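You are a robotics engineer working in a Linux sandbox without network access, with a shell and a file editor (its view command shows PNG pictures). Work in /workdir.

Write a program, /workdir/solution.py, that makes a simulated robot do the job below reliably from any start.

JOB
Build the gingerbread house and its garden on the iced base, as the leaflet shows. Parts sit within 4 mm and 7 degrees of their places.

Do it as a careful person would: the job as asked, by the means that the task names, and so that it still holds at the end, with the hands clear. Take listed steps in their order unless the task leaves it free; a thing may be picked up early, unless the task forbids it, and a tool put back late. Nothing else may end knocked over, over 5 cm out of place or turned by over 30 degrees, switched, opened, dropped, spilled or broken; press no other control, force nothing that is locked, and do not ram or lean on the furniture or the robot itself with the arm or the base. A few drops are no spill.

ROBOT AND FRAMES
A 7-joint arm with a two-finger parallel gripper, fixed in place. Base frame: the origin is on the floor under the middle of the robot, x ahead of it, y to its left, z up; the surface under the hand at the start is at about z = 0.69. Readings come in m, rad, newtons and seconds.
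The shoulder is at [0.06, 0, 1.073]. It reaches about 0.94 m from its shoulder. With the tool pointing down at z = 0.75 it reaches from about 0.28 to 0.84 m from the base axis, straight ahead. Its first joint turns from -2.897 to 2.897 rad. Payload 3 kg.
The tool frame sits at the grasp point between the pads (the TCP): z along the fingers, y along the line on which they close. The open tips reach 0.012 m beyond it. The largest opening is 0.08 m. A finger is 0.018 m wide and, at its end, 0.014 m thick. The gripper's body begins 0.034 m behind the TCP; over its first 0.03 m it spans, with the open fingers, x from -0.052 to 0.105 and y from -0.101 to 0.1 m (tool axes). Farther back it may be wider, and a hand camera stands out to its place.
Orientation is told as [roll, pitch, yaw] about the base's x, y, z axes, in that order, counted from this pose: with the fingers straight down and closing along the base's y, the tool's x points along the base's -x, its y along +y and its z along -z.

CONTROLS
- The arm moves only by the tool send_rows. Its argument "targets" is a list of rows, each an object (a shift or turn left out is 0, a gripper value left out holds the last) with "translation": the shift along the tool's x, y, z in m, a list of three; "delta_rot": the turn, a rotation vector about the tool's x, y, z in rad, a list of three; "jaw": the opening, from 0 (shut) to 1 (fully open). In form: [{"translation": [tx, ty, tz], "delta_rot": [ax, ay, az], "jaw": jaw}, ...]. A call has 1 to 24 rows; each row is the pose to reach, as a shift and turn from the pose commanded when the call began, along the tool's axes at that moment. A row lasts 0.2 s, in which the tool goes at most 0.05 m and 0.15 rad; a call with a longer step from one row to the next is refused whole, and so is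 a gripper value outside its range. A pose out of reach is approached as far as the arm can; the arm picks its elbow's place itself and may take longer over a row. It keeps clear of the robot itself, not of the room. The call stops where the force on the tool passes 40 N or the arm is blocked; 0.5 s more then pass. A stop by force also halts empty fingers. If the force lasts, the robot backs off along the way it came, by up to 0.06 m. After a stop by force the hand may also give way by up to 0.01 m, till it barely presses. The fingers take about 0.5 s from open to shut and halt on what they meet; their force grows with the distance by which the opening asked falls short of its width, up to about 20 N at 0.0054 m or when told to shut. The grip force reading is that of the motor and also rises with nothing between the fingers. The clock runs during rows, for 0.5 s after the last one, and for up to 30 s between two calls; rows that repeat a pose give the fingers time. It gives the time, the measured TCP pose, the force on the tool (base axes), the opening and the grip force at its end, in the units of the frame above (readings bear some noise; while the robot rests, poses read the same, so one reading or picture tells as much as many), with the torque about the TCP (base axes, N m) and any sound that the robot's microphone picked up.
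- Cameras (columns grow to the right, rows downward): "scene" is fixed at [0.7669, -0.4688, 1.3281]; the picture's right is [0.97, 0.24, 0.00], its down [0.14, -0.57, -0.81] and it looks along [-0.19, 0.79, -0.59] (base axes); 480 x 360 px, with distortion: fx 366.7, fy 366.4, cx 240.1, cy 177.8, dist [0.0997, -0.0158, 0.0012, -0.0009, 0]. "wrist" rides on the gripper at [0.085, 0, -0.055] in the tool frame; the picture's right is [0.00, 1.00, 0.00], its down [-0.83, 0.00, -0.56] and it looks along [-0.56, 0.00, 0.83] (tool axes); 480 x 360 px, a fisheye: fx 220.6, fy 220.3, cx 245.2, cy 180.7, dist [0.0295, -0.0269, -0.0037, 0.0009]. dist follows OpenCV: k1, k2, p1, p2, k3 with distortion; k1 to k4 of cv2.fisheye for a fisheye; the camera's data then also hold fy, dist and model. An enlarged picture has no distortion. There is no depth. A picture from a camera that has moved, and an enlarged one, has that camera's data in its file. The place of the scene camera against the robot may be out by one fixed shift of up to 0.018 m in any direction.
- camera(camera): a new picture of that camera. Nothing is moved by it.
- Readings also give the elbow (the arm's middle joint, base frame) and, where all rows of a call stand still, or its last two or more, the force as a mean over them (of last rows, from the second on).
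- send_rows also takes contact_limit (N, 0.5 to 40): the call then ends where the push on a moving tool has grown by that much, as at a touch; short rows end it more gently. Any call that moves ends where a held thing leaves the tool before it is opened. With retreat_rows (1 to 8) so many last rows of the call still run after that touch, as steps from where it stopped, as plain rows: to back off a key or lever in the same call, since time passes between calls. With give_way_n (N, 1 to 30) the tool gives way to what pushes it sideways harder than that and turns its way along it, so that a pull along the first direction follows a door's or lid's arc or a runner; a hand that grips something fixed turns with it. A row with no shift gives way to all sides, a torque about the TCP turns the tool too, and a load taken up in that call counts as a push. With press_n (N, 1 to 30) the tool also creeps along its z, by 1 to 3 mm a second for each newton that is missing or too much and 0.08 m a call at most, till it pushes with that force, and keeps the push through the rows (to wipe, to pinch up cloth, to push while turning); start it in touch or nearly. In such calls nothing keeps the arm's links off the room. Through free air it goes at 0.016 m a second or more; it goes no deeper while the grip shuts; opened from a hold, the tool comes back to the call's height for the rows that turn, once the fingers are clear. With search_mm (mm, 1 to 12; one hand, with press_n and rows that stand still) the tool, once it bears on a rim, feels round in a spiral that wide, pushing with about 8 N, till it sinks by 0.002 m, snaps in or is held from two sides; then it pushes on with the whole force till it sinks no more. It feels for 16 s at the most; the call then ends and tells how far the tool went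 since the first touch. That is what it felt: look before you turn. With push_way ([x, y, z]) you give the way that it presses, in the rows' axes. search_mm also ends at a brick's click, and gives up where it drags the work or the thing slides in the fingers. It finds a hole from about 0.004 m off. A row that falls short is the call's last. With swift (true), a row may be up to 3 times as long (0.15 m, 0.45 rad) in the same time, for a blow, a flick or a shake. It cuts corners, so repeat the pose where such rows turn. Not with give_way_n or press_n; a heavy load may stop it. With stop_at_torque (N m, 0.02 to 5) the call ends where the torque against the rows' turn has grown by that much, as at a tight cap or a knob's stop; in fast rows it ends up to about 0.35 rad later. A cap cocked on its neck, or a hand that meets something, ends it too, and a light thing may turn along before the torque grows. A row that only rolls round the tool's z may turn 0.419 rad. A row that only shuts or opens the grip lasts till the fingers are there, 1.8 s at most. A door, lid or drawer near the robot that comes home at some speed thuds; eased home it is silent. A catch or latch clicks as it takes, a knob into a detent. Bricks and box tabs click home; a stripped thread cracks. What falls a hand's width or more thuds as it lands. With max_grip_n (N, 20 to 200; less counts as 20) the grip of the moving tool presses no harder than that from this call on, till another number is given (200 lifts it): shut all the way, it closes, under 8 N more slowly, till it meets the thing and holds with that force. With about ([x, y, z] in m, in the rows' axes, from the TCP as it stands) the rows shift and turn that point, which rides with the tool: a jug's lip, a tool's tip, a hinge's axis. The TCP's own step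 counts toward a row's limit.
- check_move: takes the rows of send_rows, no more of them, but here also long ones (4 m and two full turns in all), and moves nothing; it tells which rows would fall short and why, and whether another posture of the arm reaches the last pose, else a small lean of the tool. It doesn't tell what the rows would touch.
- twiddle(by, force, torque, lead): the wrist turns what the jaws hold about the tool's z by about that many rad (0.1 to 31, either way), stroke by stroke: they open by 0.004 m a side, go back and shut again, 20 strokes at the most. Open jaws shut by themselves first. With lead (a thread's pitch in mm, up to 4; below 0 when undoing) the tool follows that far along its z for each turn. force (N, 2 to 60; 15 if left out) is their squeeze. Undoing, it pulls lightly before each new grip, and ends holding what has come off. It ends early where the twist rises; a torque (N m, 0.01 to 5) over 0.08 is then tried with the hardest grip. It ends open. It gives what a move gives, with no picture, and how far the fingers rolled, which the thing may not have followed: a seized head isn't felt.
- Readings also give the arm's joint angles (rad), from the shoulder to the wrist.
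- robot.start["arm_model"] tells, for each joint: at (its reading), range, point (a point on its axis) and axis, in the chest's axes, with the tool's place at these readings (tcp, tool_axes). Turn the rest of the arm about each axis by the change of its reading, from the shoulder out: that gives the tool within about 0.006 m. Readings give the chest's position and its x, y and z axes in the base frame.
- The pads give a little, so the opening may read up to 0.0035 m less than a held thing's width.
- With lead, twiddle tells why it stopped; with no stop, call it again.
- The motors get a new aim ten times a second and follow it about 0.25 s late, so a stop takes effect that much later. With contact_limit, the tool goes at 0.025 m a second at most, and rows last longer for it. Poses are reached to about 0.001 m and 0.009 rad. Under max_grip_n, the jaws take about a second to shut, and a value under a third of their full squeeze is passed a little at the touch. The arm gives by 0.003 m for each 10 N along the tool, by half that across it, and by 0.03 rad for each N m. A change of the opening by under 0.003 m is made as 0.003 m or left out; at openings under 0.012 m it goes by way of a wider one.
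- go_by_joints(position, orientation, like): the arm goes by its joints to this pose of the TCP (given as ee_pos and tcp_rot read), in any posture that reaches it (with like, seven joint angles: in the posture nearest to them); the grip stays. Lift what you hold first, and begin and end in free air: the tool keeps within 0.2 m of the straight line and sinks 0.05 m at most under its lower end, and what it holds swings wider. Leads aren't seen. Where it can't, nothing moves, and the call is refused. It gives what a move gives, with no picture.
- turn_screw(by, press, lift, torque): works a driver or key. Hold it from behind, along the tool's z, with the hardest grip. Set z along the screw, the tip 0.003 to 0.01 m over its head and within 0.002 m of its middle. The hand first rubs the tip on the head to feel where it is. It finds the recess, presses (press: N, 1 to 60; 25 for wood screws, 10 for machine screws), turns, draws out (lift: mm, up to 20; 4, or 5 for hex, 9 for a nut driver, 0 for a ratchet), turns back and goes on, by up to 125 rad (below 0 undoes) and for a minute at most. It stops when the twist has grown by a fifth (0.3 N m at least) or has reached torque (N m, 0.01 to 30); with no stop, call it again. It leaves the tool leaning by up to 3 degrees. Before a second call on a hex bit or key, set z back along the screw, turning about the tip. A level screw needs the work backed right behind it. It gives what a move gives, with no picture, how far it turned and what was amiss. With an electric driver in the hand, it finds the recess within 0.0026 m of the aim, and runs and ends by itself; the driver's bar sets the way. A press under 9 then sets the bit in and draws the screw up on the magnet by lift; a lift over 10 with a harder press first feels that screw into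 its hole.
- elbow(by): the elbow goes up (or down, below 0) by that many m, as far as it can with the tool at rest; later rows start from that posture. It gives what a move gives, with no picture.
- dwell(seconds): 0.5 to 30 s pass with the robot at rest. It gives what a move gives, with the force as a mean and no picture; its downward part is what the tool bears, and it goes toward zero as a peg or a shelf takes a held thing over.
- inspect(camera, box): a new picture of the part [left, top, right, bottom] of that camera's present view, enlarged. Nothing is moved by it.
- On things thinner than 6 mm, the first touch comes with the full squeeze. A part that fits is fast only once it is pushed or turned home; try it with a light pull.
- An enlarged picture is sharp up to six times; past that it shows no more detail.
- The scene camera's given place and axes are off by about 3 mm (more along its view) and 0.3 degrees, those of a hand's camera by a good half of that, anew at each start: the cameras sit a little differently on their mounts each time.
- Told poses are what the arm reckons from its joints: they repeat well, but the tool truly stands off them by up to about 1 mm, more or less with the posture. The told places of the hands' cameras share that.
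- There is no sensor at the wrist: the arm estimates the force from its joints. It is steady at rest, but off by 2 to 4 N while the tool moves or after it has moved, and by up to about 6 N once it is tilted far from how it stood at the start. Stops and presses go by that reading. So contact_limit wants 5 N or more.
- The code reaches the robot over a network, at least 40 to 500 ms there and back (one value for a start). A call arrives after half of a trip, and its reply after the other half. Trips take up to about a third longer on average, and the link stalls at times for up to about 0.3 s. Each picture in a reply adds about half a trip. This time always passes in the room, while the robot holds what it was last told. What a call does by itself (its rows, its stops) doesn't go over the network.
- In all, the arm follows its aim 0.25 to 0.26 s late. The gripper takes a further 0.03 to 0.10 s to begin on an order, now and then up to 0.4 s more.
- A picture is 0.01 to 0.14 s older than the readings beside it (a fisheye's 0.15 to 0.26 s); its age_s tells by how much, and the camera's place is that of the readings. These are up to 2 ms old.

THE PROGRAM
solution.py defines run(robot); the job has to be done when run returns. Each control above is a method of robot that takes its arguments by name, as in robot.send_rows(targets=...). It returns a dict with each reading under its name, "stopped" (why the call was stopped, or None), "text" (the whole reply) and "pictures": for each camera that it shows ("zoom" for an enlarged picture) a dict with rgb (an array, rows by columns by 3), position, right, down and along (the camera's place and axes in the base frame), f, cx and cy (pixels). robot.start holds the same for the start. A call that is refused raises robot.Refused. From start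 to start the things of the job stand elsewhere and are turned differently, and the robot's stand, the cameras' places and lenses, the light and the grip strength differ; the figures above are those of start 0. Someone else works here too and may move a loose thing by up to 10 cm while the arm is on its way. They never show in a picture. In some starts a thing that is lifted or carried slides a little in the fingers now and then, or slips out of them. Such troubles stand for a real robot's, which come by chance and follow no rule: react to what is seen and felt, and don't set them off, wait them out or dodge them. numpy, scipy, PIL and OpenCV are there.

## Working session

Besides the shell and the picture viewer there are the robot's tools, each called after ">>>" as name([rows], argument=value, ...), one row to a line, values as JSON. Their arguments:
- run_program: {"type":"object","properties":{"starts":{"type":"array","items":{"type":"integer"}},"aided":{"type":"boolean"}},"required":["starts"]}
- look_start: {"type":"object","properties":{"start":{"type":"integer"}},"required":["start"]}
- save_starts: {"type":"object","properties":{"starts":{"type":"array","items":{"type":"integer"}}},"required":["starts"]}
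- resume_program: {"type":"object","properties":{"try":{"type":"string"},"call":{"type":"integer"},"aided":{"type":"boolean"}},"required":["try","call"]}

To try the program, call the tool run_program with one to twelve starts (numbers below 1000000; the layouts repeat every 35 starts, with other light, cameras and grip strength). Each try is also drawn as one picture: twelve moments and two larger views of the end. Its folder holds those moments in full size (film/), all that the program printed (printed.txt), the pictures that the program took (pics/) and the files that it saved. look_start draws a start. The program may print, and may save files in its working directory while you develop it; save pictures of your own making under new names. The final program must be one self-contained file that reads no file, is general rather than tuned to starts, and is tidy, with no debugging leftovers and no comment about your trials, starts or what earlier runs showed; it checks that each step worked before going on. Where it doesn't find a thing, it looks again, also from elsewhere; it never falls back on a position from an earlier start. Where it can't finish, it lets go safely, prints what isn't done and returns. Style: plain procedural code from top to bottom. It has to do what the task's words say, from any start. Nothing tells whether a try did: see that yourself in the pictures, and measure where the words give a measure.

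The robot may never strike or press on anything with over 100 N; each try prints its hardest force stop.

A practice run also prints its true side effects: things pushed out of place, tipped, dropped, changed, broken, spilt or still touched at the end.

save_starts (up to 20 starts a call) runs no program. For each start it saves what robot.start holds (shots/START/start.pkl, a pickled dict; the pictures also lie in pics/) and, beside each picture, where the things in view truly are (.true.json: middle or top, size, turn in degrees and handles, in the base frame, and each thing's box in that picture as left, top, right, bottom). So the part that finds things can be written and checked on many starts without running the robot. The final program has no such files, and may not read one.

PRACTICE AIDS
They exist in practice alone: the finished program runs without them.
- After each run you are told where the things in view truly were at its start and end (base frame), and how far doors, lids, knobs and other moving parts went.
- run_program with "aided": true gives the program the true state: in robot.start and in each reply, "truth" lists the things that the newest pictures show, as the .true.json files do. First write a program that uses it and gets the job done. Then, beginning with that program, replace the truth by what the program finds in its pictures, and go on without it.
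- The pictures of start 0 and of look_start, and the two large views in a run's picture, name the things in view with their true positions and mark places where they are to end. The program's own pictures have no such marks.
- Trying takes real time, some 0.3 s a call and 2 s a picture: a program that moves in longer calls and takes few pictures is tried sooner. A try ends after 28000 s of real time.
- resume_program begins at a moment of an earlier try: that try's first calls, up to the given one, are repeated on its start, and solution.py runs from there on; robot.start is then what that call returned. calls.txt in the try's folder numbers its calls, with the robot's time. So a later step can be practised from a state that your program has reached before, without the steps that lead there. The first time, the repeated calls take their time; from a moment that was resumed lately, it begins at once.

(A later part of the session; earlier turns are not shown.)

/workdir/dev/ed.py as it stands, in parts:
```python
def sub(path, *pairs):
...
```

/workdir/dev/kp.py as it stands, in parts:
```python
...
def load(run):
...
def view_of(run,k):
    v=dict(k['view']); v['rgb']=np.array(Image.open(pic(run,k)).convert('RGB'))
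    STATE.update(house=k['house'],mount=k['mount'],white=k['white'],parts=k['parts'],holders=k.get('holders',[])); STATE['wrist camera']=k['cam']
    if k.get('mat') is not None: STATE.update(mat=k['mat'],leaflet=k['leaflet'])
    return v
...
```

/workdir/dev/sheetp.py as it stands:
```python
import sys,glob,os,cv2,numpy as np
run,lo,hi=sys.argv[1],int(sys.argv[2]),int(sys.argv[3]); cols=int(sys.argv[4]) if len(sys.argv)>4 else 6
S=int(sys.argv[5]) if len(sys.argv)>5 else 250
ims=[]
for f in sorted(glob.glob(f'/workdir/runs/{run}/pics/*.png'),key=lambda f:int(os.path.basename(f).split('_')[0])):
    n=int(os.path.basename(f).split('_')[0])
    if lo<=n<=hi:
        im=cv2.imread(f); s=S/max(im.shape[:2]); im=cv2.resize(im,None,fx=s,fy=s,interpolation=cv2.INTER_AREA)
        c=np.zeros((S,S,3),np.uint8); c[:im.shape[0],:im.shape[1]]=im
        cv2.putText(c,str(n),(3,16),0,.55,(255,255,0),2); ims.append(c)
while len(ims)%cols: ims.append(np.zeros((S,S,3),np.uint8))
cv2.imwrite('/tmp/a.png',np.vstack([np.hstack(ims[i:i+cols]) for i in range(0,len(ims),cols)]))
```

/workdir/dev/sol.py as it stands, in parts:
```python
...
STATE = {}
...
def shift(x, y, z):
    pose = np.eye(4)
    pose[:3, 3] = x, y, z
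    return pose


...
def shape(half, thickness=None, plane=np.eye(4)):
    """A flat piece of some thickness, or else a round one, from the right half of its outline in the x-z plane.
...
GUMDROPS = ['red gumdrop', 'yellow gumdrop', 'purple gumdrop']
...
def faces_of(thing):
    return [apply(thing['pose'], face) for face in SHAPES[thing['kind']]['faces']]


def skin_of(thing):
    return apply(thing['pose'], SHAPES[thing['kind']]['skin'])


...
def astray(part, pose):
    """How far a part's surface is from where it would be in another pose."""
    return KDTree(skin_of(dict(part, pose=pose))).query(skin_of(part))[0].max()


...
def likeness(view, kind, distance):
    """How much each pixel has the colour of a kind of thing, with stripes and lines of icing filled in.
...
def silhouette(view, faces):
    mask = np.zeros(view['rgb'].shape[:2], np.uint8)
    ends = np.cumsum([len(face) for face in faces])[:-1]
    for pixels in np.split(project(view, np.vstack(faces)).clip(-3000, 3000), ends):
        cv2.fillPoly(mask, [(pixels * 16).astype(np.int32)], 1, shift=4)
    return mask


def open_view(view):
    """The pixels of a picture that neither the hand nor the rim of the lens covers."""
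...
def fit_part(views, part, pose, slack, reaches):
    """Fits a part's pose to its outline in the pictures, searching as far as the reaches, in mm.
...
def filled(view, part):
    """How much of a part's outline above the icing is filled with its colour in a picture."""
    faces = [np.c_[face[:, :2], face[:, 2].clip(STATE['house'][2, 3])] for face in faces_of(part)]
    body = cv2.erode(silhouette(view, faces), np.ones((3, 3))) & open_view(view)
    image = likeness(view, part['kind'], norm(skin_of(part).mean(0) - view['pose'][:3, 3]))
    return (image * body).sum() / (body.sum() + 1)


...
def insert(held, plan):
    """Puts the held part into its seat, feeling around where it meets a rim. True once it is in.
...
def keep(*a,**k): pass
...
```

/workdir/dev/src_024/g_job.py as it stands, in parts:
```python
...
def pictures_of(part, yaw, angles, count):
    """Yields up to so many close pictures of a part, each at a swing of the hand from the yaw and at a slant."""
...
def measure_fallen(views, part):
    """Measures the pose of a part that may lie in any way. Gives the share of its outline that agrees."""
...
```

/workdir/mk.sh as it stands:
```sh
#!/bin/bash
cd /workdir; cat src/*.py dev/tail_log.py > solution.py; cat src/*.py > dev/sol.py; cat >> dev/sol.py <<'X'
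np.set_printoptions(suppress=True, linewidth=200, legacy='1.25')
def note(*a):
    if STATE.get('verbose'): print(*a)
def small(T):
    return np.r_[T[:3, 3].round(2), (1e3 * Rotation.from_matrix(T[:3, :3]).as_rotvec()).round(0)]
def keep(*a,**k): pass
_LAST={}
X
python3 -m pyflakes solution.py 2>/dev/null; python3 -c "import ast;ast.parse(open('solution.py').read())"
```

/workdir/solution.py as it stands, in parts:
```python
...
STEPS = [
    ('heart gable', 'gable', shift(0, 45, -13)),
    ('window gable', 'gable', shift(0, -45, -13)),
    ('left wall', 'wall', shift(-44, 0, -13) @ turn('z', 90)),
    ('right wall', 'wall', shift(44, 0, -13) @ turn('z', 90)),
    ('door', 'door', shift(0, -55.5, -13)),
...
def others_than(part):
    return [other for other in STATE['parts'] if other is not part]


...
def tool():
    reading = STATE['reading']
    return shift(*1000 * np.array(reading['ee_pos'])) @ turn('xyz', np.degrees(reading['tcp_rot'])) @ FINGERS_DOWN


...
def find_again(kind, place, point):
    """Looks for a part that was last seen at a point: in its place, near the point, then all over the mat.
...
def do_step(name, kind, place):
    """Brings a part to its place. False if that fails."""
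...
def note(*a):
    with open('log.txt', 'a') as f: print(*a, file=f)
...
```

View /tmp/a.png

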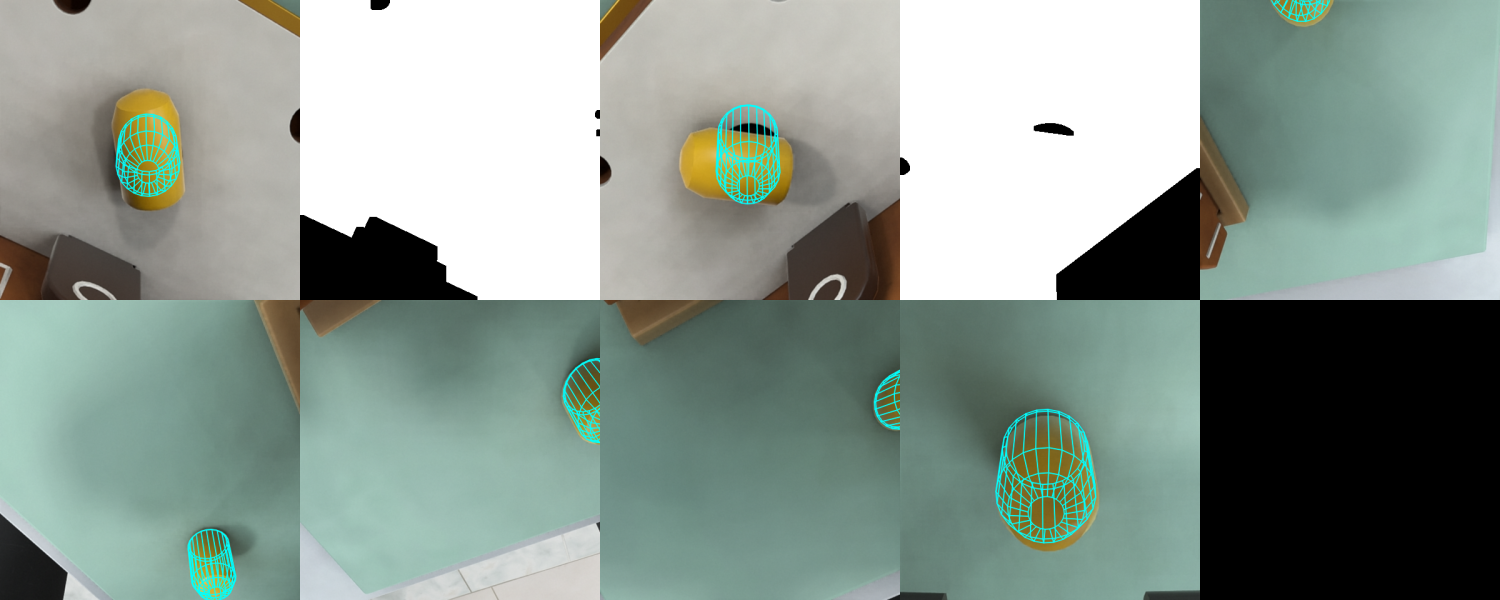

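```bash
cd /workdir; cat > dev/t61.py <<'EOF'
import glob,re,collections,numpy as np
D=collections.defaultdict(list)
for f in sorted(glob.glob('runs/0[12]*/log.txt')):
    if int(f[5:8])<15: continue
    step=None; L=open(f).read().split('\n')
    for i,l in enumerate(L):
        m=re.match(r'===== (.*) (\d+) [\d.]+',l)
        if m: step=re.sub('left |right |heart |window |red |yellow |purple ','',m[1])
        m=re.match(r'stands (\d) ([\d.]+) (\d+) ([\d.]+)',l)
        if m: D[step].append((float(m[2]),int(m[3]),float(m[4]),f[5:-8],i))
for k,v in D.items():
    a=np.array([x[:3] for x in v]); ok=(a[:,0]>.5)&(a[:,2]<4)
    print(k,len(v),'pass',ok.sum(),'share',np.percentile(a[ok,0],[0,2,10,50]).round(2),'astray',np.percentile(a[ok,2],[50,90,98,100]).round(1),'shown min',a[:,1].min())
    print('    ',[x for x in v if x[0]>.5 and x[2]<4 and (x[0]<.62 or x[2]>2.2)][:14])
EOF
python3 dev/t61.py; sed -n 1,345p src/f_plan.py
```

```text
gable 108 pass 108 share [0.96 0.97 0.98 0.99] astray [0.9 1.4 1.9 2. ] shown min 421.0
     []
wall 178 pass 174 share [0.79 0.83 0.9  0.97] astray [1.3 1.8 2.4 3.7] shown min 127.0
     [(0.98, 129, 3.7, '019_start44', 52), (0.96, 197, 2.4, '019_start54', 50), (0.98, 175, 2.3, '019_start54', 63), (0.97, 140, 2.5, '020_start79', 72), (0.9, 275, 2.6, '021_start106', 75)]
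tree foot 104 pass 100 share [0.9  0.93 0.94 0.96] astray [1.1 1.6 1.9 3.7] shown min 211.0
     [(0.93, 211, 3.7, '023_start141', 41)]
tree top 147 pass 139 share [0.73 0.86 0.92 0.97] astray [1.4 2.  2.3 2.6] shown min 133.0
     [(0.97, 152, 2.5, '020_start72', 175), (0.94, 376, 2.6, '020_start76', 839), (0.97, 240, 2.3, '020_start87', 207), (0.73, 289, 2.4, '021_start106', 161)]
roof panel 72 pass 70 share [0.69 0.75 0.84 0.92] astray [1.6 2.4 3.7 3.8] shown min 309.0
     [(0.69, 382, 2.4, '017_start35', 166), (0.96, 399, 3.6, '017_start37', 175), (0.85, 389, 3.8, '019_start36', 176), (0.87, 378, 3.4, '019_start46', 176), (0.98, 326, 3.1, '019_start49', 169), (0.81, 378, 2.5, '021_start108', 163), (0.89, 397, 2.3, '021_start109', 183), (0.98, 346, 2.4, '021_start113', 179), (0.79, 412, 3.8, '021_start115', 159), (0.96, 389, 2.5, '021_start115', 172)]
gumdrop 125 pass 116 share [0.63 0.72 0.78 0.9 ] astray [1.3 2.5 3.1 3.5] shown min 99.0
     [(0.77, 196, 3.5, '016_start15', 258), (0.76, 201, 2.3, '016_start15', 300), (0.79, 216, 2.3, '016_start15', 385), (0.74, 200, 2.4, '016_start16', 444), (0.63, 201, 2.9, '016_start17', 285), (0.83, 123, 2.7, '016_start17', 313), (0.9, 137, 3.5, '016_start17', 367), (0.88, 152, 3.2, '016_start2', 252), (0.94, 114, 3.0, '016_start2', 326), (0.84, 114, 2.8, '016_start7', 258), (0.9, 113, 2.6, '016_start7', 325), (0.91, 113, 2.3, '016_start8', 391), (0.89, 99, 3.0, '016_start8', 416), (0.87, 114, 2.8, '017_start47', 180)]
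post 76 pass 74 share [0.9  0.91 0.94 0.96] astray [0.8 1.4 2.1 2.4] shown min 110.0
     [(0.94, 137, 2.4, '016_start17', 393)]
fence 71 pass 71 share [0.86 0.88 0.93 0.97] astray [1.1 1.8 2.3 2.3] shown min 180.0
     [(0.99, 277, 2.3, '019_start49', 278), (0.94, 214, 2.3, '019_start51', 333)]
ridge stick 35 pass 33 share [0.56 0.57 0.62 0.68] astray [1.7 2.1 2.3 2.3] shown min 542.0
     [(0.58, 744, 1.5, '017_start35', 177), (0.61, 793, 1.3, '017_start37', 186), (0.69, 682, 2.3, '021_start107', 207), (0.56, 672, 1.5, '021_start109', 196), (0.67, 686, 2.3, '021_start112', 189)]
door 22 pass 9 share [0.52 0.52 0.54 0.63] astray [1.5 3.  3.6 3.7] shown min 25.0
     [(0.52, 51, 3.7, '017_start35', 78), (0.54, 49, 0.7, '017_start41', 79), (0.57, 41, 1.0, '019_start43', 92), (0.62, 51, 2.3, '019_start44', 98), (0.88, 49, 2.8, '019_start46', 110)]


# ---------------------------------------------------------------- planning

@cache
def bounds():
    """Points in the house frame on the leaflet's board, on the wall behind it and beyond both ends of the mat."""
    board = apply(shift(0, 168, MAT) @ turn('x', 60), grid(np.arange(-255, 256, 10), np.arange(0, 301, 10), 0))
    wall = apply(shift(0, 335, MAT) @ turn('x', 90), grid(np.arange(-600, 601, 20), np.arange(0, 401, 20), 0))
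    rims = grid([-465, 465], np.arange(-220, 335, 10), MAT + 30)
    return np.vstack([points.reshape(-1, 3) for points in (board, wall, rims)])


def obstacles(without=None):
    """Points on the icing, the parts and the holders, and on the bounds of the working room."""
    icing = grid(np.arange(PLATE_X[0], PLATE_X[1] + 1, 5), np.arange(PLATE_Y[0], PLATE_Y[1] + 1, 5), 0)
    things = [skin_of(thing) for thing in others_than(without) + STATE['holders']]
    return np.vstack([apply(STATE['house'], icing.reshape(-1, 3)), apply(STATE['house'], bounds()), *things])


def box_distances(boxes, pose, points):
    """How far each box, given in the frame of a pose, stays from the points and the mat; 20 mm at the most."""
    local = apply(inv(pose), points)
    local = local[((local > boxes[:, :3].min(0) - 20) & (local < boxes[:, 3:].max(0) + 20)).all(1)]
    apart = np.maximum(boxes[:, None, :3] - local, local - boxes[:, None, 3:]).clip(0)
    lowest = pose[2, 3] + np.minimum(boxes[:, :3] * pose[2, :3], boxes[:, 3:] * pose[2, :3]).sum(1)
    return np.minimum(norm(apart, axis=-1).min(1, initial=20), lowest - STATE['house'][2, 3] - MAT)


def clearance(pose, gap, points):
    """The room around the hand; the fingers are allowed 4 mm less than the rest."""
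    distances = box_distances(hand_boxes(gap), pose, points)
    return min(distances[:4].min() + 4, distances[4:].min())


def room_to_grip(hand, gap, others, with_part):
    """The least room that the hand has as it comes up to a part, grips it and lifts it; at least 4.2 mm are needed."""
    least = clearance(hand, gap, others[::11])
    for back, rise in ((0, 0), (15, 0), (BACK_OFF, 0), (0, 15), (0, 40)):
        if least > 4.2:
            pose = shift(0, 0, rise) @ hand @ shift(0, 0, -back)
            least = min(least, clearance(pose, gap, others if rise else with_part))
    return least


def effort(spot):
    """Grows as the arm gets stretched or folded, or as its last joint nears a stop."""
    twist, (reach, bend) = abs(spot[3] - bearing(spot) - 45), posture(spot)
    return (max(0, reach - 650) / 15 + max(0, 280 - reach) / 15 + max(0, twist - 125) / 12 + max(0, -bend) / 12
            + max(0, -22 - bend) / 3 + abs(spot[5]) / 4 + max(0, reach - 700) / 3 + 99 * (reach > 716))


def route(here, goal, gap, part=None, held=None):
    """The spots of a way up, across and down, no higher than the hand and a part held in it need."""
    points = obstacles(part)

    def free(spot):
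        if part:
            body = SHAPES[part['kind']]['skin']
            box, pose = np.r_[body.min(0), body.max(0)][None], pose_of(spot) @ held
            if min(box_distances(box, shift(0, 0, -sag) @ pose, points)[0] for sag in (0, 20)) < 12:
                return False
        return all(clearance(pose_of(spot), jaws, points) >= 14 for jaws in (gap, 0))

    for height in np.arange(min(here[2], goal[2]), 1100, 15):
        start, end = at_height(here, max(here[2], height)), at_height(goal, max(goal[2], height))
        if all(free(spot) for spot in cut_up([start, start, end], 15, 8)[::-1]):
            break
    return [start, start, end, end, goal, goal]


def travel(goal, gap=None, part=None, held=None):
    return go(*route(spot_of(STATE['aim']), goal, max(gap or 0, opening()), part, held), gap=gap)


def gap_for(width):
    return min(width + 12, 80)


@cache
def grasps(kind):
    """The ways to hold a kind of part, as (cost, width, pose of the tool in the part's frame, family)."""
    found = []
    for family, (width, frame, heights, offsets, tilts) in enumerate(GRIPS[kind]):
        for z, tilt in product(heights, tilts):
            tip = np.abs(apply(turn('y', tilt), [(9, 0, 12), (-9, 0, 12)])[:, 0]).max()
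            lying = tip + 1.2 - SHAPES[kind]['skin'][:, 1].max()
            for x in offsets or (lying, lying - 4):
                awkward = tilt / 12 + abs(x) / 3 if offsets else tilts.index(tilt) / 2 + (x - lying) / 2
                found += [(5 * family + (z - heights[0]) / 2 + awkward, width,
                           frame @ pose_of([side * x, 0, z, 0, side * tilt, 0]), family)
                          for side in (1, -1)[:1 + bool(x or tilt)]]
    return found


def site_at(pose, seating=ON_MAT, place=None, fallen=True):
    """A pose in which a part is picked up or put down, how it is put in there, and what then holds for the part."""
    return {'pose': pose, 'seating': seating, 'place': place, 'fallen': fallen}


def access(part, site):
    """How the hand gets at a part at a site, worked out only as far as it is asked for.

    Gives the spins under which the part looks the same, a function that lists the ways to take a grasp as (effort,
    number of the spin, yaw), and a function that tells how much room the hand has in one of these.
    """
    if 'access' not in site:
        kind, others = part['kind'], obstacles(part)
        spins = [turn('z', spin) for spin in range(0, 360, 15 if kind in ROUND else 180)]
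        poses = [shift(0, 0, max(0, site['seating'][2])) @ site['pose'] @ spin for spin in spins]
        others = others[norm(others - site['pose'][:3, 3], axis=1) < 350]
        with_part = np.vstack([others, skin_of(dict(part, pose=poses[0]))])

        @cache
        def ways(index):
            hands = enumerate(pose @ grasps(kind)[index][2] for pose in poses)
            spots = [(spin, spot_of(hand)) for spin, hand in hands if abs(hand[2, 1]) < .5 and hand[2, 2] < -.4]
            return [(effort(spot), spin, spot[3]) for spin, spot in spots]

        @cache
        def room(index, spin):
            _, width, grasp, _ = grasps(kind)[index]
            return room_to_grip(poses[spin] @ grasp, gap_for(width), others, with_part)

        site['access'] = spins, ways, room
    return site['access']


def plans(part, source, goal):
    """Yields ways to move a part from one site to another, the roomy and easy ones first."""
    (spins, picks, room_here), (_, puts, room_there) = access(part, source), access(part, goal)
    yaw, options = spot_of(STATE['aim'])[3], []
    for index, (cost, _, _, family) in enumerate(grasps(part['kind'])):
        if part['missed'].count(family) < 2 and picks(index):
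            options += [(cost + e0 + e1 + (abs(y0 - y1) + abs(y0 - yaw)) / 150, False, index, s0, s1)
                        for (e0, s0, y0), (e1, s1, y1) in product(picks(index), puts(index)) if e0 + e1 < 99]
    heapify(options)
    while options:
        cost, weighed, index, s0, s1 = heappop(options)
        if weighed:
            _, width, grasp, family = grasps(part['kind'])[index]
            yield dict(goal, cost=cost, width=width, grasp=grasp, family=family, source=source['pose'] @ spins[s0],
                       room=(room_here(index, s0), room_there(index, s1)),  # DEV
                       spin=spins[s1])
        elif room_here(index, s0) > 4.2 and room_there(index, s1) > 4.2:
            tightness = max(0, 7.5 - min(room_here(index, s0), room_there(index, s1)))
            heappush(options, (cost + .6 * tightness ** 2, True, index, s0, s1))


def best_plan(part, source, goal):
    return next(plans(part, source, goal), None)


def way_in(kind, held, plan):
    """The last spots of the way to a goal, from free air to a little above the seat."""
    target, height = plan['pose'] @ plan['spin'], plan['seating'][0] + 24

    def over(height, twist=0):
        return spot_of(shift(0, 0, height) @ target @ turn('z', twist) @ inv(held))

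    if kind == 'door' and plan['place'] is not None:
        return [moved(over(height), STATE['house'][:3, :3] @ (0, -22, 0)), over(height)]
    if kind == 'wall' and plan['place'] is not None:
        twist = min((30, -30), key=lambda twist: effort(over(42, twist)) + abs(over(42, twist)[3] - over(42)[3]) / 30)
        return [over(102, twist), over(42, twist), over(42), over(height)]
    return [over(height)]


def seats(part, place):
    """Yields the sites at which a part stands upright: its place, the empty holders that take it, free patches."""
    kind = part['kind']
    uphill = shift(4 * np.sign(place[2, 0]), 0, 0) if kind == 'roof panel' else np.eye(4)
    yield site_at(STATE['house'] @ place @ uphill, SEATING[kind], place, False)
    for holder in sorted(STATE['holders'], key=lambda holder: (holder['for'] != kind, HOLDERS[holder['for']])):
        if all(norm(skin_of(other) - holder['pose'][:3, 3], axis=1).min() > 12 for other in STATE['parts']):
            long_enough = kind in FLAT_KINDS and HOLDERS[holder['for']] > HOLDERS[kind]
            if kind == holder['for'] or part['fallen'] and long_enough:
                yield site_at(holder['pose'], IN_HOLDER, None, kind != holder['for'])
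            if holder['for'] == 'gable' and kind == 'wall' and abs(part['pose'][2, 1]) > .7:
                for spin in (0, 180):
                    yield site_at(holder['pose'] @ turn('z', spin) @ shift(-40.3, 0, 39.4) @ turn('y', 90), IN_HOLDER)
    if kind in FLAT_KINDS and part['pose'][2, 2] < .9:
        yield from (site_at(patch, ON_FOOT) for patch in free_patches(part, (0, 45, 90, 135)))


def flat(kind):
    """The pose in which a kind lies on the x-y plane, with its middle over the origin."""
    return shift(0, 0, -MAT) @ rests(kind, True)[0]


def free_patches(part, yaws=range(0, 360, 45)):
    """Yields frames on the mat, and for a flat part on the icing too, in which a part has room to lie."""
    kind, points = part['kind'], apply(inv(STATE['house']), obstacles(part))
    for floor, count in ((MAT, 3), (0, 2 * (kind in FLAT_KINDS))):
        things = KDTree(points[(floor + 1 < points[:, 2]) & (points[:, 2] < 150), :2])
        area = STATE['mat'] if floor else cv2.convexHull(base_corners(np.eye(4))[:, :2].astype(np.float32))

        def room(places):
            inside = [cv2.pointPolygonTest(area, tuple(place), True) for place in places]
            return np.minimum(things.query(places, distance_upper_bound=55)[0].clip(None, 55), inside)

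        places = grid(np.arange(-460, 461, 10), np.arange(-260, 141, 10), floor).reshape(-1, 3)
        merit = room(places[:, :2]) - abs(norm(apply(STATE['house'], places)[:, :2], axis=1) - 560) / 20
        for _ in range(count):
            place = places[merit.argmax()]
            merit[norm(places - place, axis=1) < 100] = -np.inf
            for patch in (shift(*place) @ turn('z', yaw) for yaw in yaws):
                if room(apply(patch @ flat(kind), SHAPES[kind]['edges'][::9])[:, :2]).min() > 4:
                    yield STATE['house'] @ patch


def stations(part, source, goals):
    """Sites in the open where a part can be laid, to go on to one of the goals with a new grip; the best first."""
    poses, rated = [patch @ flat(part['kind']) for patch in free_patches(part)], []
    poses += [STATE['house'] @ shift(x, y, 0) for x, y in LEDGES if part['kind'] in GUMDROPS]
    for station in map(site_at, poses):
        there = len(rated) < 12 and best_plan(part, source, station)
        onward = there and list(islice(filter(None, (best_plan(part, station, goal) for goal in goals)), 2))
        if onward:
            rated.append((min(plan['cost'] for plan in onward) + there['cost'] / 4, station))
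    note('stops', [round(c, 1) for c, _ in rated])
    return [station for _, station in sorted(rated, key=lambda entry: entry[0])]


def workable(part, source, goals):
    """The best plan from a site to the first of the goals to which the arm can follow the whole way, or None."""
    tries = 0
    for goal in goals:
        manners = set()
        for plan in islice(plans(part, source, goal), 300):
            hand, held, gap = plan['source'] @ plan['grasp'], inv(plan['grasp']), gap_for(plan['width'])
            pick, put = spot_of(hand), spot_of(plan['pose'] @ plan['spin'] @ plan['grasp'])
            manner = tuple((np.r_[pick[3:], put[3:]] / [25, 7, 20, 25, 7, 20]).round())
            if manner in manners:
                continue
            manners.add(manner)
            last, tries = way_in(part['kind'], held, plan), tries + 1
            if reachable(*route(spot_of(STATE['aim']), spot_of(hand @ shift(0, 0, -BACK_OFF)), gap), pick,
                         *route(pick, last[0], gap, part, held), *last, put):
                note('plan', tries, round(plan['cost'], 1), np.round(plan['room'], 1), plan['width'], plan['grasp'][:3, 3].round(), pick.round(), put.round(), 'final' if plan['place'] is not None else 'STATION %s' % (plan['seating'],))
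                return plan
            if tries > 24:
                return None
            if len(manners) >= (3 if goal['place'] is None else 16):
                break
    note('no plan', tries)
    return None


def workable_plan(part, place):
    """A plan that takes a part to one of its seats, or else to a station from which it can go on; or None."""
    source, goals = site_at(part['pose']), list(seats(part, place))
    if best_plan(part, source, source) is None:
        return None
    plan = workable(part, source, goals)
    for station in [] if plan else stations(part, source, goals)[:3]:
        first_leg = workable(part, source, [station])
        if first_leg and workable(part, station, goals):
            return first_leg
    return plan


def pinches(part):
    """Yields the ways to pinch a part by any two opposite sides, as (cost, width, pose of the tool)."""
    body = skin_of(part)
    for yaw, tilt, roll in product(range(0, 360, 10), (0, 20, -20, 40), (0, 20, -20)):
        axes = pose_of([*body.mean(0), yaw, tilt, roll])
        x, y, z = apply(inv(axes), body).T
        for offset in [offset for offset in range(-35, 36, 7) if x.min() < offset < x.max()]:
            off_middle = abs(x - offset)
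            for depth in (4, 6, 9, 13, 18, 24):
                tips = z[off_middle < 7].min() + depth
                pinched, nearby = (off_middle < 7) & (z < tips - 2), y[(off_middle < 11) & (z < tips + 2)]
                sides, width = (y[pinched].min(), y[pinched].max()), np.ptp(y[pinched])
                left, right = (np.c_[x, z][pinched & (abs(y - side) < .7)] for side in sides)
                taper = np.ptp(nearby) - width
                skew = norm(np.maximum(left.min(0) - right.max(0), right.min(0) - left.max(0)).clip(0))
                if 5 < width < 73 and taper < 3 and skew < width / 5:
                    hand = axes @ shift(offset, np.mean(sides), tips - 12)
                    bite = tips - max(left[:, 1].min(), right[:, 1].min())
                    yield (effort(spot_of(hand)) + abs(tilt) / 15 + abs(offset) / 7 + 2 * taper + 20 * skew / width
                           + 30 / bite), width, hand


def workable_pinch(part):
    """A plan to lift a fallen part out of a place where none of its usual grips fits, or None."""
    others = obstacles(part)
    others = others[norm(others - part['pose'][:3, 3], axis=1) < 350]
    with_part = np.vstack([others, skin_of(part)])
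    options = sorted(pinches(part), key=lambda pinch: pinch[0] + 8 * part['missed'].count(f'pinch {pinch[1] // 8}'))
    roomy = (pinch for pinch in options if room_to_grip(pinch[2], gap_for(pinch[1]), others, with_part) > 5)
    for _, width, hand in islice(roomy, 12):
        way = route(spot_of(STATE['aim']), spot_of(hand @ shift(0, 0, -BACK_OFF)), gap_for(width))
        if reachable(*way, spot_of(hand)):
            note('pinch', round(_, 1), round(width), spot_of(hand).round(), (inv(part['pose']) @ hand)[:3, [3, 1]].T.round(1).tolist())
            return {'width': width, 'source': part['pose'], 'grasp': inv(part['pose']) @ hand,
                    'family': f'pinch {width // 8}'}
    return None


def slides(part):
    """Yields the short slides of a lying part that nothing blocks, as lists of motions; the shortest first."""
    body, points = skin_of(part), obstacles(part)
    middle, blocking = body.mean(0), KDTree(points[points[:, 2] > body[:, 2].min() + 2.5])
    options = product((30, 60, 100), range(0, 360, 30), (0, 45, -45))
    for length, direction, spin in sorted(options, key=lambda option: option[0] + abs(option[2])):
        slide = apply(turn('z', direction), [length, 0, 0])
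        way = [shift(*middle + share * slide) @ turn('z', share * spin) @ shift(*-middle)
               for share in np.linspace(0, 1, 3 + length // 15 + abs(spin) // 20)]
        ends = apply(inv(STATE['house']), [middle, middle + slide, middle + 1.25 * slide])
        if len(set(on_plate(*ends[:, :2].T))) == 1 and cv2.pointPolygonTest(STATE['mat'], ends[1, :2], True) > 0:
            if all(blocking.query(apply(motion, body), distance_upper_bound=9)[0].min() > 2.2 for motion in way[1:]):
                yield way


def workable_drag(part):
    """The spots along which the shut fingertips, set on top of a lying part, can drag it into the open; or None."""
    body, points = skin_of(part), obstacles(part)
    near = body[norm(body[:, :2] - body[:, :2].mean(0), axis=1) < 7]
    hands = [pose_of([*body[:, :2].mean(0), near[:, 2].max(), yaw, tilt, 0]) @ shift(9 * np.sign(tilt), 0, -12)
             for yaw in range(0, 360, 15) for tilt in (0, 15, -15, 30, -28, 42)] if len(near) else []
    hands = [hand for hand in hands if all(clearance(shift(0, 0, z) @ hand, 0, points) > 6.5 for z in (0, 20, 50))]
    hands.sort(key=lambda hand: effort(spot_of(hand)) + abs(spot_of(hand)[4]) / 8)
    for way in islice(slides(part), 24 if hands and part['kind'] in FLAT_KINDS else 0):
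        end = site_at(way[-1] @ part['pose'])
        free = (hand for hand in hands if all(clearance(motion @ hand, 0, points) > 6.5 for motion in way))
        for hand in islice(free, 2 if best_plan(part, end, end) else 0):
            spots = np.array([spot_of(motion @ hand) for motion in way])
            spots[:, 3] = np.unwrap(spots[:, 3], period=360)
            if reachable(*route(spot_of(STATE['aim']), moved(spots[0], (0, 0, 15)), 0), spots[0], spots[-1]):
                _LAST['drag'] = way[-1]
                return spots
    return None


def spot_above(thing, yaw, distances, slant=0, part=None):
    """A spot with this yaw from which the wrist camera looks down on a thing at about a slant, or None."""
    body, points = skin_of(thing), obstacles(part)
    top = np.r_[body[:, :2].mean(0), body[:, 2].max()]
    spots = [(abs(34 - tilt - above - slant) / 8 + distance / 50, viewpoint(top, yaw, tilt, distance, above))
             for tilt in (-15, 0, 15, 30, 45) for above in (19, 0) for distance in distances]
    for _, spot in sorted(spots, key=lambda entry: entry[0] + effort(entry[1]))[:20]:
        if clearance(pose_of(spot), 80, points) >= 15 and reachable(*route(spot_of(STATE['aim']), spot, 80)):
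            return spot
    return None
```

```bash
cd /workdir; cat > dev/t62.py <<'EOF'
import sys,os; sys.path.insert(0,'/workdir/dev')
from kp import *
def spilled(view, part):
    body = silhouette(view, faces_of(part))
    distance = norm(skin_of(part).mean(0) - view['pose'][:3, 3])
    away = cv2.distanceTransform(1 - body, cv2.DIST_L2, 3) * distance / view['f']
    coloured = (likeness(view, part['kind'], distance) > .5) & (open_view(view) > 0)
    return (coloured & (away > 2) & (away < 12)).sum() / ((coloured & (away<12)).sum() + 1)
out=[]
for run in sorted(os.listdir('/workdir/runs')):
    if int(run[:3])<19 or not os.path.exists(f'/workdir/runs/{run}/keep.pkl'): continue
    try:
        K=[k for k in load(run) if k['label']=='after' and 'gumdrop' in k['kind']]
    except Exception as e: print(run,e); continue
    i=0
    while i+1<len(K):
        a,b=K[i],K[i+1]
        if a['kind']!=b['kind'] or b['call']-a['call']>12: i+=1; continue
        i+=2
        try: views=[view_of(run,a),view_of(run,b)]
        except Exception as e: continue
        part=[p for p in STATE['parts'] if p['kind']==a['kind']][0]
        pose,share,shown=fit_part(views,part,part['pose'],[2,2,2,0,0,0],(5,3,2,1.5))
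        p=dict(part,pose=pose)
        out.append((max(spilled(v,p) for v in views),min(filled(v,p) for v in views),share,astray(part,pose),run,a['kind'],a['call']))
out.sort(reverse=True)
for o in out[:24]: print([round(x,2) if isinstance(x,float) else x for x in o])
print(len(out), np.percentile([o[0] for o in out],[50,75,90]))
K=load('025_start21')
k=[k for k in K if k['label']=='after' and k['kind']=='yellow gumdrop'][0]
v0=view_of('025_start21',k)
def raw(n):
    j=json.load(open(f'/workdir/runs/024_start21/pics/{n}_zoom.json'))
    pose=shift(*1000*np.array(j['position'])); pose[:3,:3]=Rotation.from_matrix(np.array([j['right'],j['down'],j['along']]).T).as_matrix()
    return dict(j,pose=pose,camera='wrist',tool=pose@inv(STATE['wrist camera']),gap=80,rgb=np.array(Image.open(f'/workdir/runs/024_start21/pics/{n}_zoom.png').convert('RGB')))
part=[p for p in STATE['parts'] if p['kind']=='yellow gumdrop'][0]
views=[raw(652),raw(656)]
pose,share,shown=fit_part(views,part,part['pose'],[2,2,2,0,0,0],(5,3,2,1.5))
print([spilled(v,dict(part,pose=pose)) for v in views],[filled(v,dict(part,pose=pose)) for v in views])
EOF
time python3 dev/t62.py
```

```text
[0.0, 0.94, 0.97, 0.67, '021_start110', 'purple gumdrop', 703]
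[0.0, 0.94, 0.89, 0.91, '019_start43', 'red gumdrop', 580]
[0.0, 0.94, 0.95, 0.21, '019_start49', 'purple gumdrop', 656]
[0.0, 0.93, 0.95, 1.65, '021_start113', 'purple gumdrop', 675]
[0.0, 0.93, 0.93, 1.12, '021_start115', 'red gumdrop', 619]
[0.0, 0.93, 0.95, 0.27, '021_start108', 'purple gumdrop', 666]
[0.0, 0.93, 0.95, 1.34, '019_start48', 'purple gumdrop', 719]
[0.0, 0.93, 0.89, 0.89, '019_start50', 'red gumdrop', 605]
[0.0, 0.93, 0.96, 0.47, '019_start49', 'red gumdrop', 577]
[0.0, 0.92, 0.95, 0.48, '025_start21', 'purple gumdrop', 690]
[0.0, 0.92, 0.91, 0.55, '025_start21', 'red gumdrop', 609]
[0.0, 0.92, 0.91, 1.51, '021_start112', 'purple gumdrop', 687]
[0.0, 0.92, 0.92, 0.81, '021_start110', 'red gumdrop', 623]
[0.0, 0.92, 0.9, 1.65, '021_start107', 'purple gumdrop', 715]
[0.0, 0.92, 0.96, 0.99, '019_start43', 'purple gumdrop', 659]
[0.0, 0.92, 0.92, 0.75, '021_start115', 'yellow gumdrop', 659]
[0.0, 0.92, 0.94, 0.17, '021_start109', 'purple gumdrop', 713]
[0.0, 0.92, 0.95, 0.75, '019_start50', 'purple gumdrop', 683]
[0.0, 0.92, 0.94, 1.29, '021_start116', 'purple gumdrop', 695]
[0.0, 0.92, 0.92, 0.43, '025_start21', 'yellow gumdrop', 650]
[0.0, 0.91, 0.89, 0.35, '021_start108', 'red gumdrop', 588]
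[0.0, 0.91, 0.84, 0.87, '021_start106', 'yellow gumdrop', 743]
[0.0, 0.91, 0.89, 0.96, '019_start39', 'purple gumdrop', 666]
[0.0, 0.91, 0.93, 0.36, '021_start110', 'yellow gumdrop', 663]
63 [0. 0. 0.]
[0.28594614089925463, 0.3440236757866763] [0.9488538505183713, 0.9126757986903463]
real	0m21.855s
user	0m19.822s
sys	0m1.698s
```

```bash
cd /workdir; python3 - <<'EOF'
import cv2,numpy as np,glob,os
im=cv2.imread('runs/024_start20/film.png'); print(im.shape)
ims=[]
for s in range(20,32):
    im=cv2.imread(f'runs/024_start{s}/film.png')
    H,W=im.shape[:2]
    ims.append(im)
cv2.imwrite('/tmp/b.png',ims[0])
EOF
```

```text
(1000, 1280, 3)
```

View /tmp/b.png

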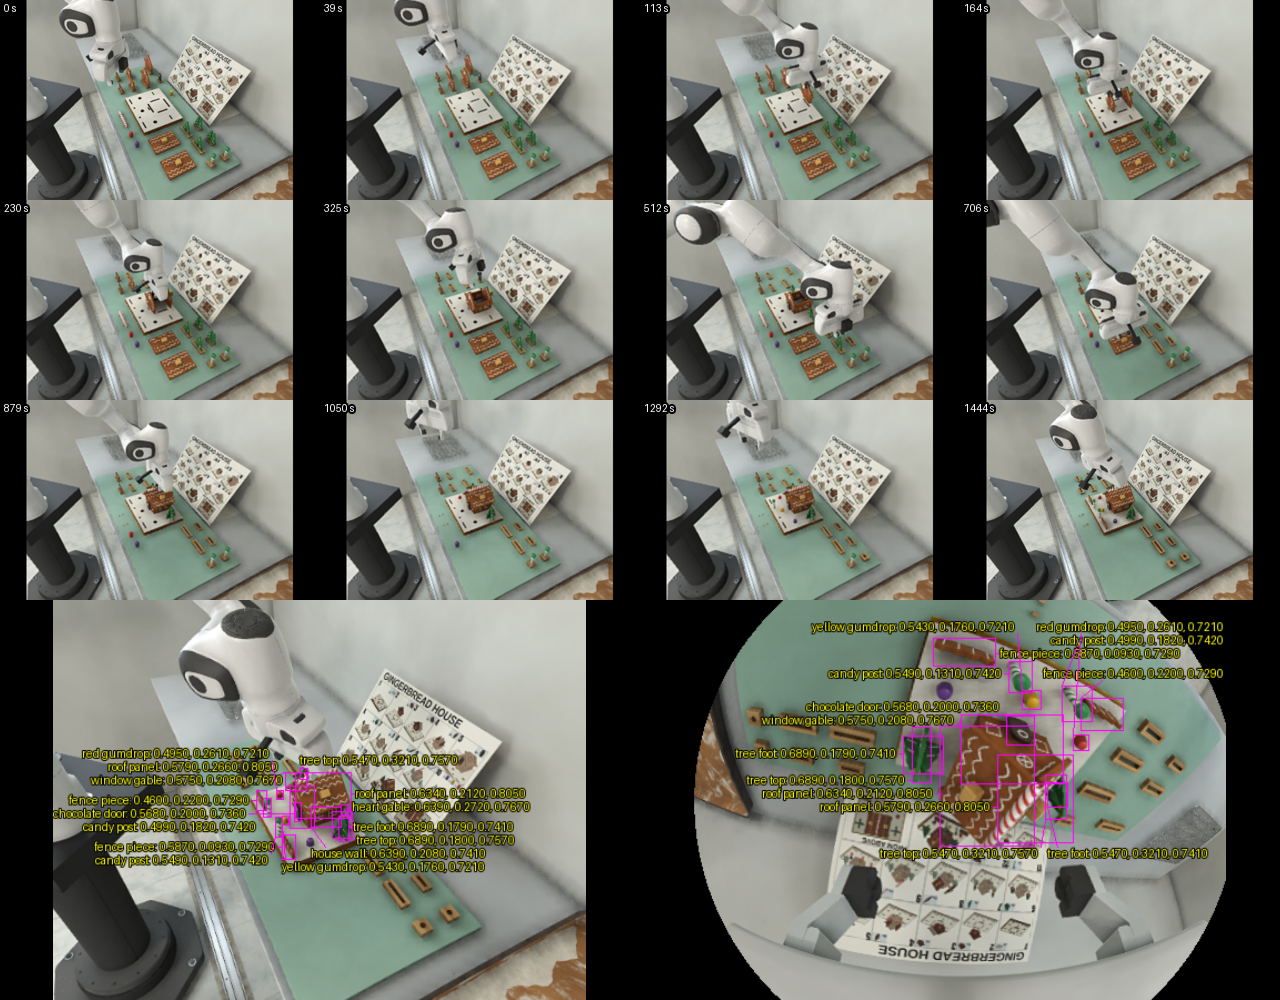

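```bash
cd /workdir/dev; cat ed.py; python3 - <<'EOF'
from ed import sub
sub('g_job',
("""    part['fallen'] = True
    views = list(pictures_of(part, yaw, ((-80, 25), (80, 25), (0, 25), (0, 0), (-40, 25), (40, 25)), 4))
    for view in views: keep('look', view, kind=part['kind'], pose=part['pose'], fallen=True)
    return len(views) > 1 and measure_fallen(views, part) > .45
""",
"""    part['fallen'] = True
    for _ in range(3):
        expected = skin_of(part).mean(0)
        views = list(pictures_of(part, yaw, ((-80, 25), (80, 25), (0, 25), (0, 0), (-40, 25), (40, 25)), 4))
        for view in views: keep('look', view, kind=part['kind'], pose=part['pose'], fallen=True)
        if len(views) < 2 or measure_fallen(views, part) < .45:
            break
        if norm(skin_of(part).mean(0) - expected) < 18:
            return True
    return False
"""),
('''    """Measures a loose part's pose: from above if it stands as expected, else from all sides. False if it is gone."""
''','''    """Measures a loose part's pose: from above if it stands as expected, else from all sides. False if it is gone.

    A part that turns up near the rims of the pictures is measured anew, with the pictures aimed at it.
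    """
'''),
('''def stands(part):
''','''def spilled(view, part):
    """How much of a part's colour on and around its outline lies clearly outside of it in a picture."""
    distance = norm(skin_of(part).mean(0) - view['pose'][:3, 3])
    away = cv2.distanceTransform(1 - silhouette(view, faces_of(part)), cv2.DIST_L2, 3) * distance / view['f']
    coloured = likeness(view, part['kind'], distance) * open_view(view) * (away < 12) > .5
    return (coloured & (away > 2)).sum() / (coloured.sum() + 1)


def stands(part):
'''),
("""    return shown < 30 or share > .5 and astray(part, pose) < 4
""","""    if part['kind'] in GUMDROPS and max(spilled(view, dict(part, pose=pose)) for view in views) > .08:
        return False
    return shown < 30 or share > .5 and astray(part, pose) < 4
"""),
)
EOF
cd ..; sed -n '/^def run/,$p' src/g_job.py; cat src/d_base.py | sed -n '/^def base_shift/,$p'
```

```text
def sub(path, *pairs):
    path='/workdir/src/'+path if '/' not in path else path
    path+='' if path.endswith('.py') else '.py'
    s=open(path).read()
    for a,b in pairs:
        if isinstance(a,tuple):
            assert s.count(a[0])==1,(path,a,s.count(a[0])); i=s.index(a[0]); a=s[i:s.index(a[1],i)] if a[1] else s[i:]
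        assert s.count(a)==1,(path,a,s.count(a))
        s=s.replace(a,b)
    open(path,'w').write(s)
def run(robot):
    left = [name for name, _, _ in STEPS]
    try:
        if prepare(robot):
            build(left)
    except robot.Refused as refusal:
        print('The robot refused a call:', refusal)
    withdraw()
    print('Not done: ' + ', '.join(left) if left else 'The house and its garden are built.')
def base_shift(view):
    """The house frame as a picture shows it, and how far the base's corners have gone; endless if it is not there."""
    house, agreeing, shown = fit_base(view, STATE['house'], (10, 6, 4, 2), np.array([5, 5, 0, 0, 0, 20]))
    note('base', small(inv(STATE['house']) @ house), agreeing, shown)
    if shown < 60:
        return STATE['house'], 0
    gone = norm(base_corners(house) - base_corners(STATE['house']), axis=1).max()
    return house, gone if agreeing > .45 * shown else np.inf


def follow_base(view):
    """Follows the base, with all that stands on it, if a picture from above shows that it has been shifted."""
    house, gone = base_shift(view)
    if gone > 8:
        house = match_base(photo())[1]
        view = close_up(base_corners(house))
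        house, agreeing, shown = fit_base(view, house, (12, 8, 5, 3, 2), np.array([20, 20, 0, 0, 0, 50]))
        note('base sought', small(inv(STATE['house']) @ house), agreeing, shown)
        house[2, 3], gone = STATE['house'][2, 3], gone if agreeing > max(60, .6 * shown) else 0
    if gone > 1.5:
        STATE['house'] = house
        for part in STATE['parts']:
            if part['place'] is not None:
                part['pose'] = house @ part['place']
```

```bash
cd /workdir; ./mk.sh; cat > dev/mkresume.py <<'EOF'
import sys,pickle,base64; sys.path.insert(0,'/workdir/dev')
from kp import *
run,lab,kind=sys.argv[1:4]
k=[k for k in load(run) if k['label']==lab and k.get('kind')==kind][0]
S=dict(house=k['house'],mount=k['mount'],white=k['white'],parts=k['parts'],holders=k['holders'],mat=k['mat']); S['wrist camera']=k['cam']
open('/workdir/solution.py','a').write(f'''
import base64
def prepare(robot):
    STATE.update(_pk.loads(base64.b64decode({base64.b64encode(pickle.dumps(S))!r})))
    STATE.update(robot=robot, reading=robot.start, gripping=False)
    robot.start = dict(robot.start, pictures=robot.camera(camera='wrist')['pictures'])
    STATE['aim'] = tool()
    return True
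def build(left):
    name, kind, place = [s for s in STEPS if s[1] == {kind!r}][0]
    part = [p for p in STATE['parts'] if p['kind'] == kind][0]
    if not stands(part):
        note('DOES NOT STAND')
        STATE['parts'] = others_than(part)
        find_again(kind, place, part['pose'][:3, 3])
        note('RESULT', do_step(name, kind, place))
''')
EOF
python3 dev/mkresume.py 025_start21 after 'yellow gumdrop'; tail -5 solution.py | cut -c1-150
```

```text
    if not stands(part):
        note('DOES NOT STAND')
        STATE['parts'] = others_than(part)
        find_again(kind, place, part['pose'][:3, 3])
        note('RESULT', do_step(name, kind, place))
```

>>> resume_program(try="024_start21", call=631)

```text
start 21: the program ran to its end; ended at 1253 s after 78 calls; force stops 0; side effects: none; picture: runs/026_start21/film.png
truly, at the start (base frame, m): heart gable middle [0.332, 0.579, 0.762], turned -45.0 degrees; window gable middle [0.363, 0.441, 0.762], turned -45.0 degrees; house wall middle [0.236, 0.484, 0.736], turned -45.0 degrees; fence piece middle [0.187, 0.434, 0.724], turned -45.0 degrees; tree foot middle [0.717, 0.208, 0.736], turned -45.0 degrees; house wall middle [0.303, 0.381, 0.736], turned -45.0 degrees; fence piece middle [0.257, 0.335, 0.724], turned -45.0 degrees; tree foot middle [0.781, 0.144, 0.736], turned -45.0 degrees; chocolate door middle [0.434, 0.498, 0.731], turned -45.0 degrees; tree top middle [0.671, 0.162, 0.739], turned -45.0 degrees; candy post middle [0.841, 0.084, 0.737], turned -45.0 degrees; roof panel middle [0.593, 0.077, 0.714], turned -45.0 degrees; tree top middle [0.735, 0.098, 0.739], turned -45.0 degrees; candy post middle [0.795, 0.038, 0.737], turned -45.0 degrees; roof panel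 middle [0.675, -0.004, 0.714], turned -45.0 degrees; red gumdrop middle [0.445, 0.063, 0.716], turned -45.0 degrees
truly, at the end (base frame, m): heart gable middle [0.533, 0.307, 0.767], turned -45.0 degrees; window gable middle [0.469, 0.243, 0.767], turned -45.0 degrees; house wall middle [0.532, 0.244, 0.741], turned -135.0 degrees; fence piece middle [0.187, 0.434, 0.724], turned -45.0 degrees; tree foot middle [0.582, 0.215, 0.741], turned -45.0 degrees; fence piece middle [0.257, 0.335, 0.724], turned -45.0 degrees; tree foot middle [0.441, 0.357, 0.741], turned -45.0 degrees; chocolate door middle [0.462, 0.236, 0.736], turned -45.0 degrees; tree top middle [0.582, 0.215, 0.757], turned -135.0 degrees; candy post middle [0.841, 0.084, 0.737], turned -45.0 degrees; roof panel middle [0.474, 0.303, 0.805], turned -45.0 degrees; tree top middle [0.441, 0.357, 0.757], turned -135.0 degrees; candy post middle [0.795, 0.038, 0.737], turned -45.0 degrees; roof panel middle [0.528, 0.248, 0.805], turned -45.0 degrees; red gumdrop middle [0.388, 0.296, 0.721], turned -141.0 degrees; yellow gumdrop middle [0.437, 0.211, 0.721], turned 158.0 degrees
Not done: heart gable, window gable, left wall, right wall, door, left tree foot, right tree foot, left tree top, right tree top, left roof panel, right roof panel, ridge stick, red gumdrop, yellow gumdrop, purple gumdrop, left post, right post, left fence, right fence
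```

```bash
cd /workdir; cut -c1-220 runs/026_start21/log.txt; python3 dev/sheetp.py 026_start21 0 9999 6 250
```

```text
base [0.09 0.17 0.   0.   0.   0.  ] 211 215
stands 2 0.83 110 4.1
DOES NOT STAND
look 4 [0.58, 0.95, 0.72, 0.77, 0.71, 0.83, 0.78, 0.75, 0.79]
found [[0.   0.99 0.17]] [ -6. -82.   5.]
===== yellow gumdrop 0 1146.9
unwind [ 0.9   0.16 -0.25  2.29 -0.15  0.92 -0.54] [ 456.  276. 1060.] [0.89, -0.061, -0.22, 2.136, -0.169, 1.283, -0.553]
unwound [ 404.  240. 1072.] [0.604, -0.387, 0.005, 2.473, 0.002, 1.058, -0.789]
look 4 [0.93, 0.93, 0.93, 0.93, 0.92, 0.93, 0.77, 0.83, 0.7]
unwind [ 0.45  0.25  0.19  2.31 -0.29  0.81 -0.44] [ 452.  272. 1060.] [0.433, -0.079, 0.225, 2.157, -0.143, 1.274, -0.597]
unwound [ 405.  239. 1073.] [0.595, -0.387, 0.01, 2.471, 0.003, 1.058, -0.787]
plan 1 22.0 [6.5 4.4] 17 [ 7.  0. 29.] [433. 194. 737.  78. -24.   0.] [437. 204. 736. -90.  57.  -0.] final
there 0.92 90
grip [-0.12  0.3  -0.08 -4.    3.   -1.  ] 16.2 [0.641, 0.476, -0.112, 2.463, 1.805, 0.363, -2.588]
carried 16.400000000000002 [0.663, 0.508, -0.435, 2.503, 1.751, 1.159, 0.241]
base [-0.2  -0.15  0.    0.    0.    1.  ] 103 114
lower (0, 0) [0.1 0.1 7.8] False [2.6, -2.0, 4.1] 16.400000000000002
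unwind [ 0.63  0.55 -0.48  2.5   1.71  1.21  0.2 ] [ 436.  174. 1060.] [0.614, -0.449, -0.485, 2.677, 1.007, 0.972, 1.079]
unwound [ 441.  176. 1073.] [0.436, -0.387, -0.002, 2.471, -0.003, 1.061, -0.784]
base [-0.09  0.03  0.    0.    0.   -0.  ] 210 216
stands 2 0.94 124 0.7
RESULT True
real 1097.1858484745026 sim 1252.5
```

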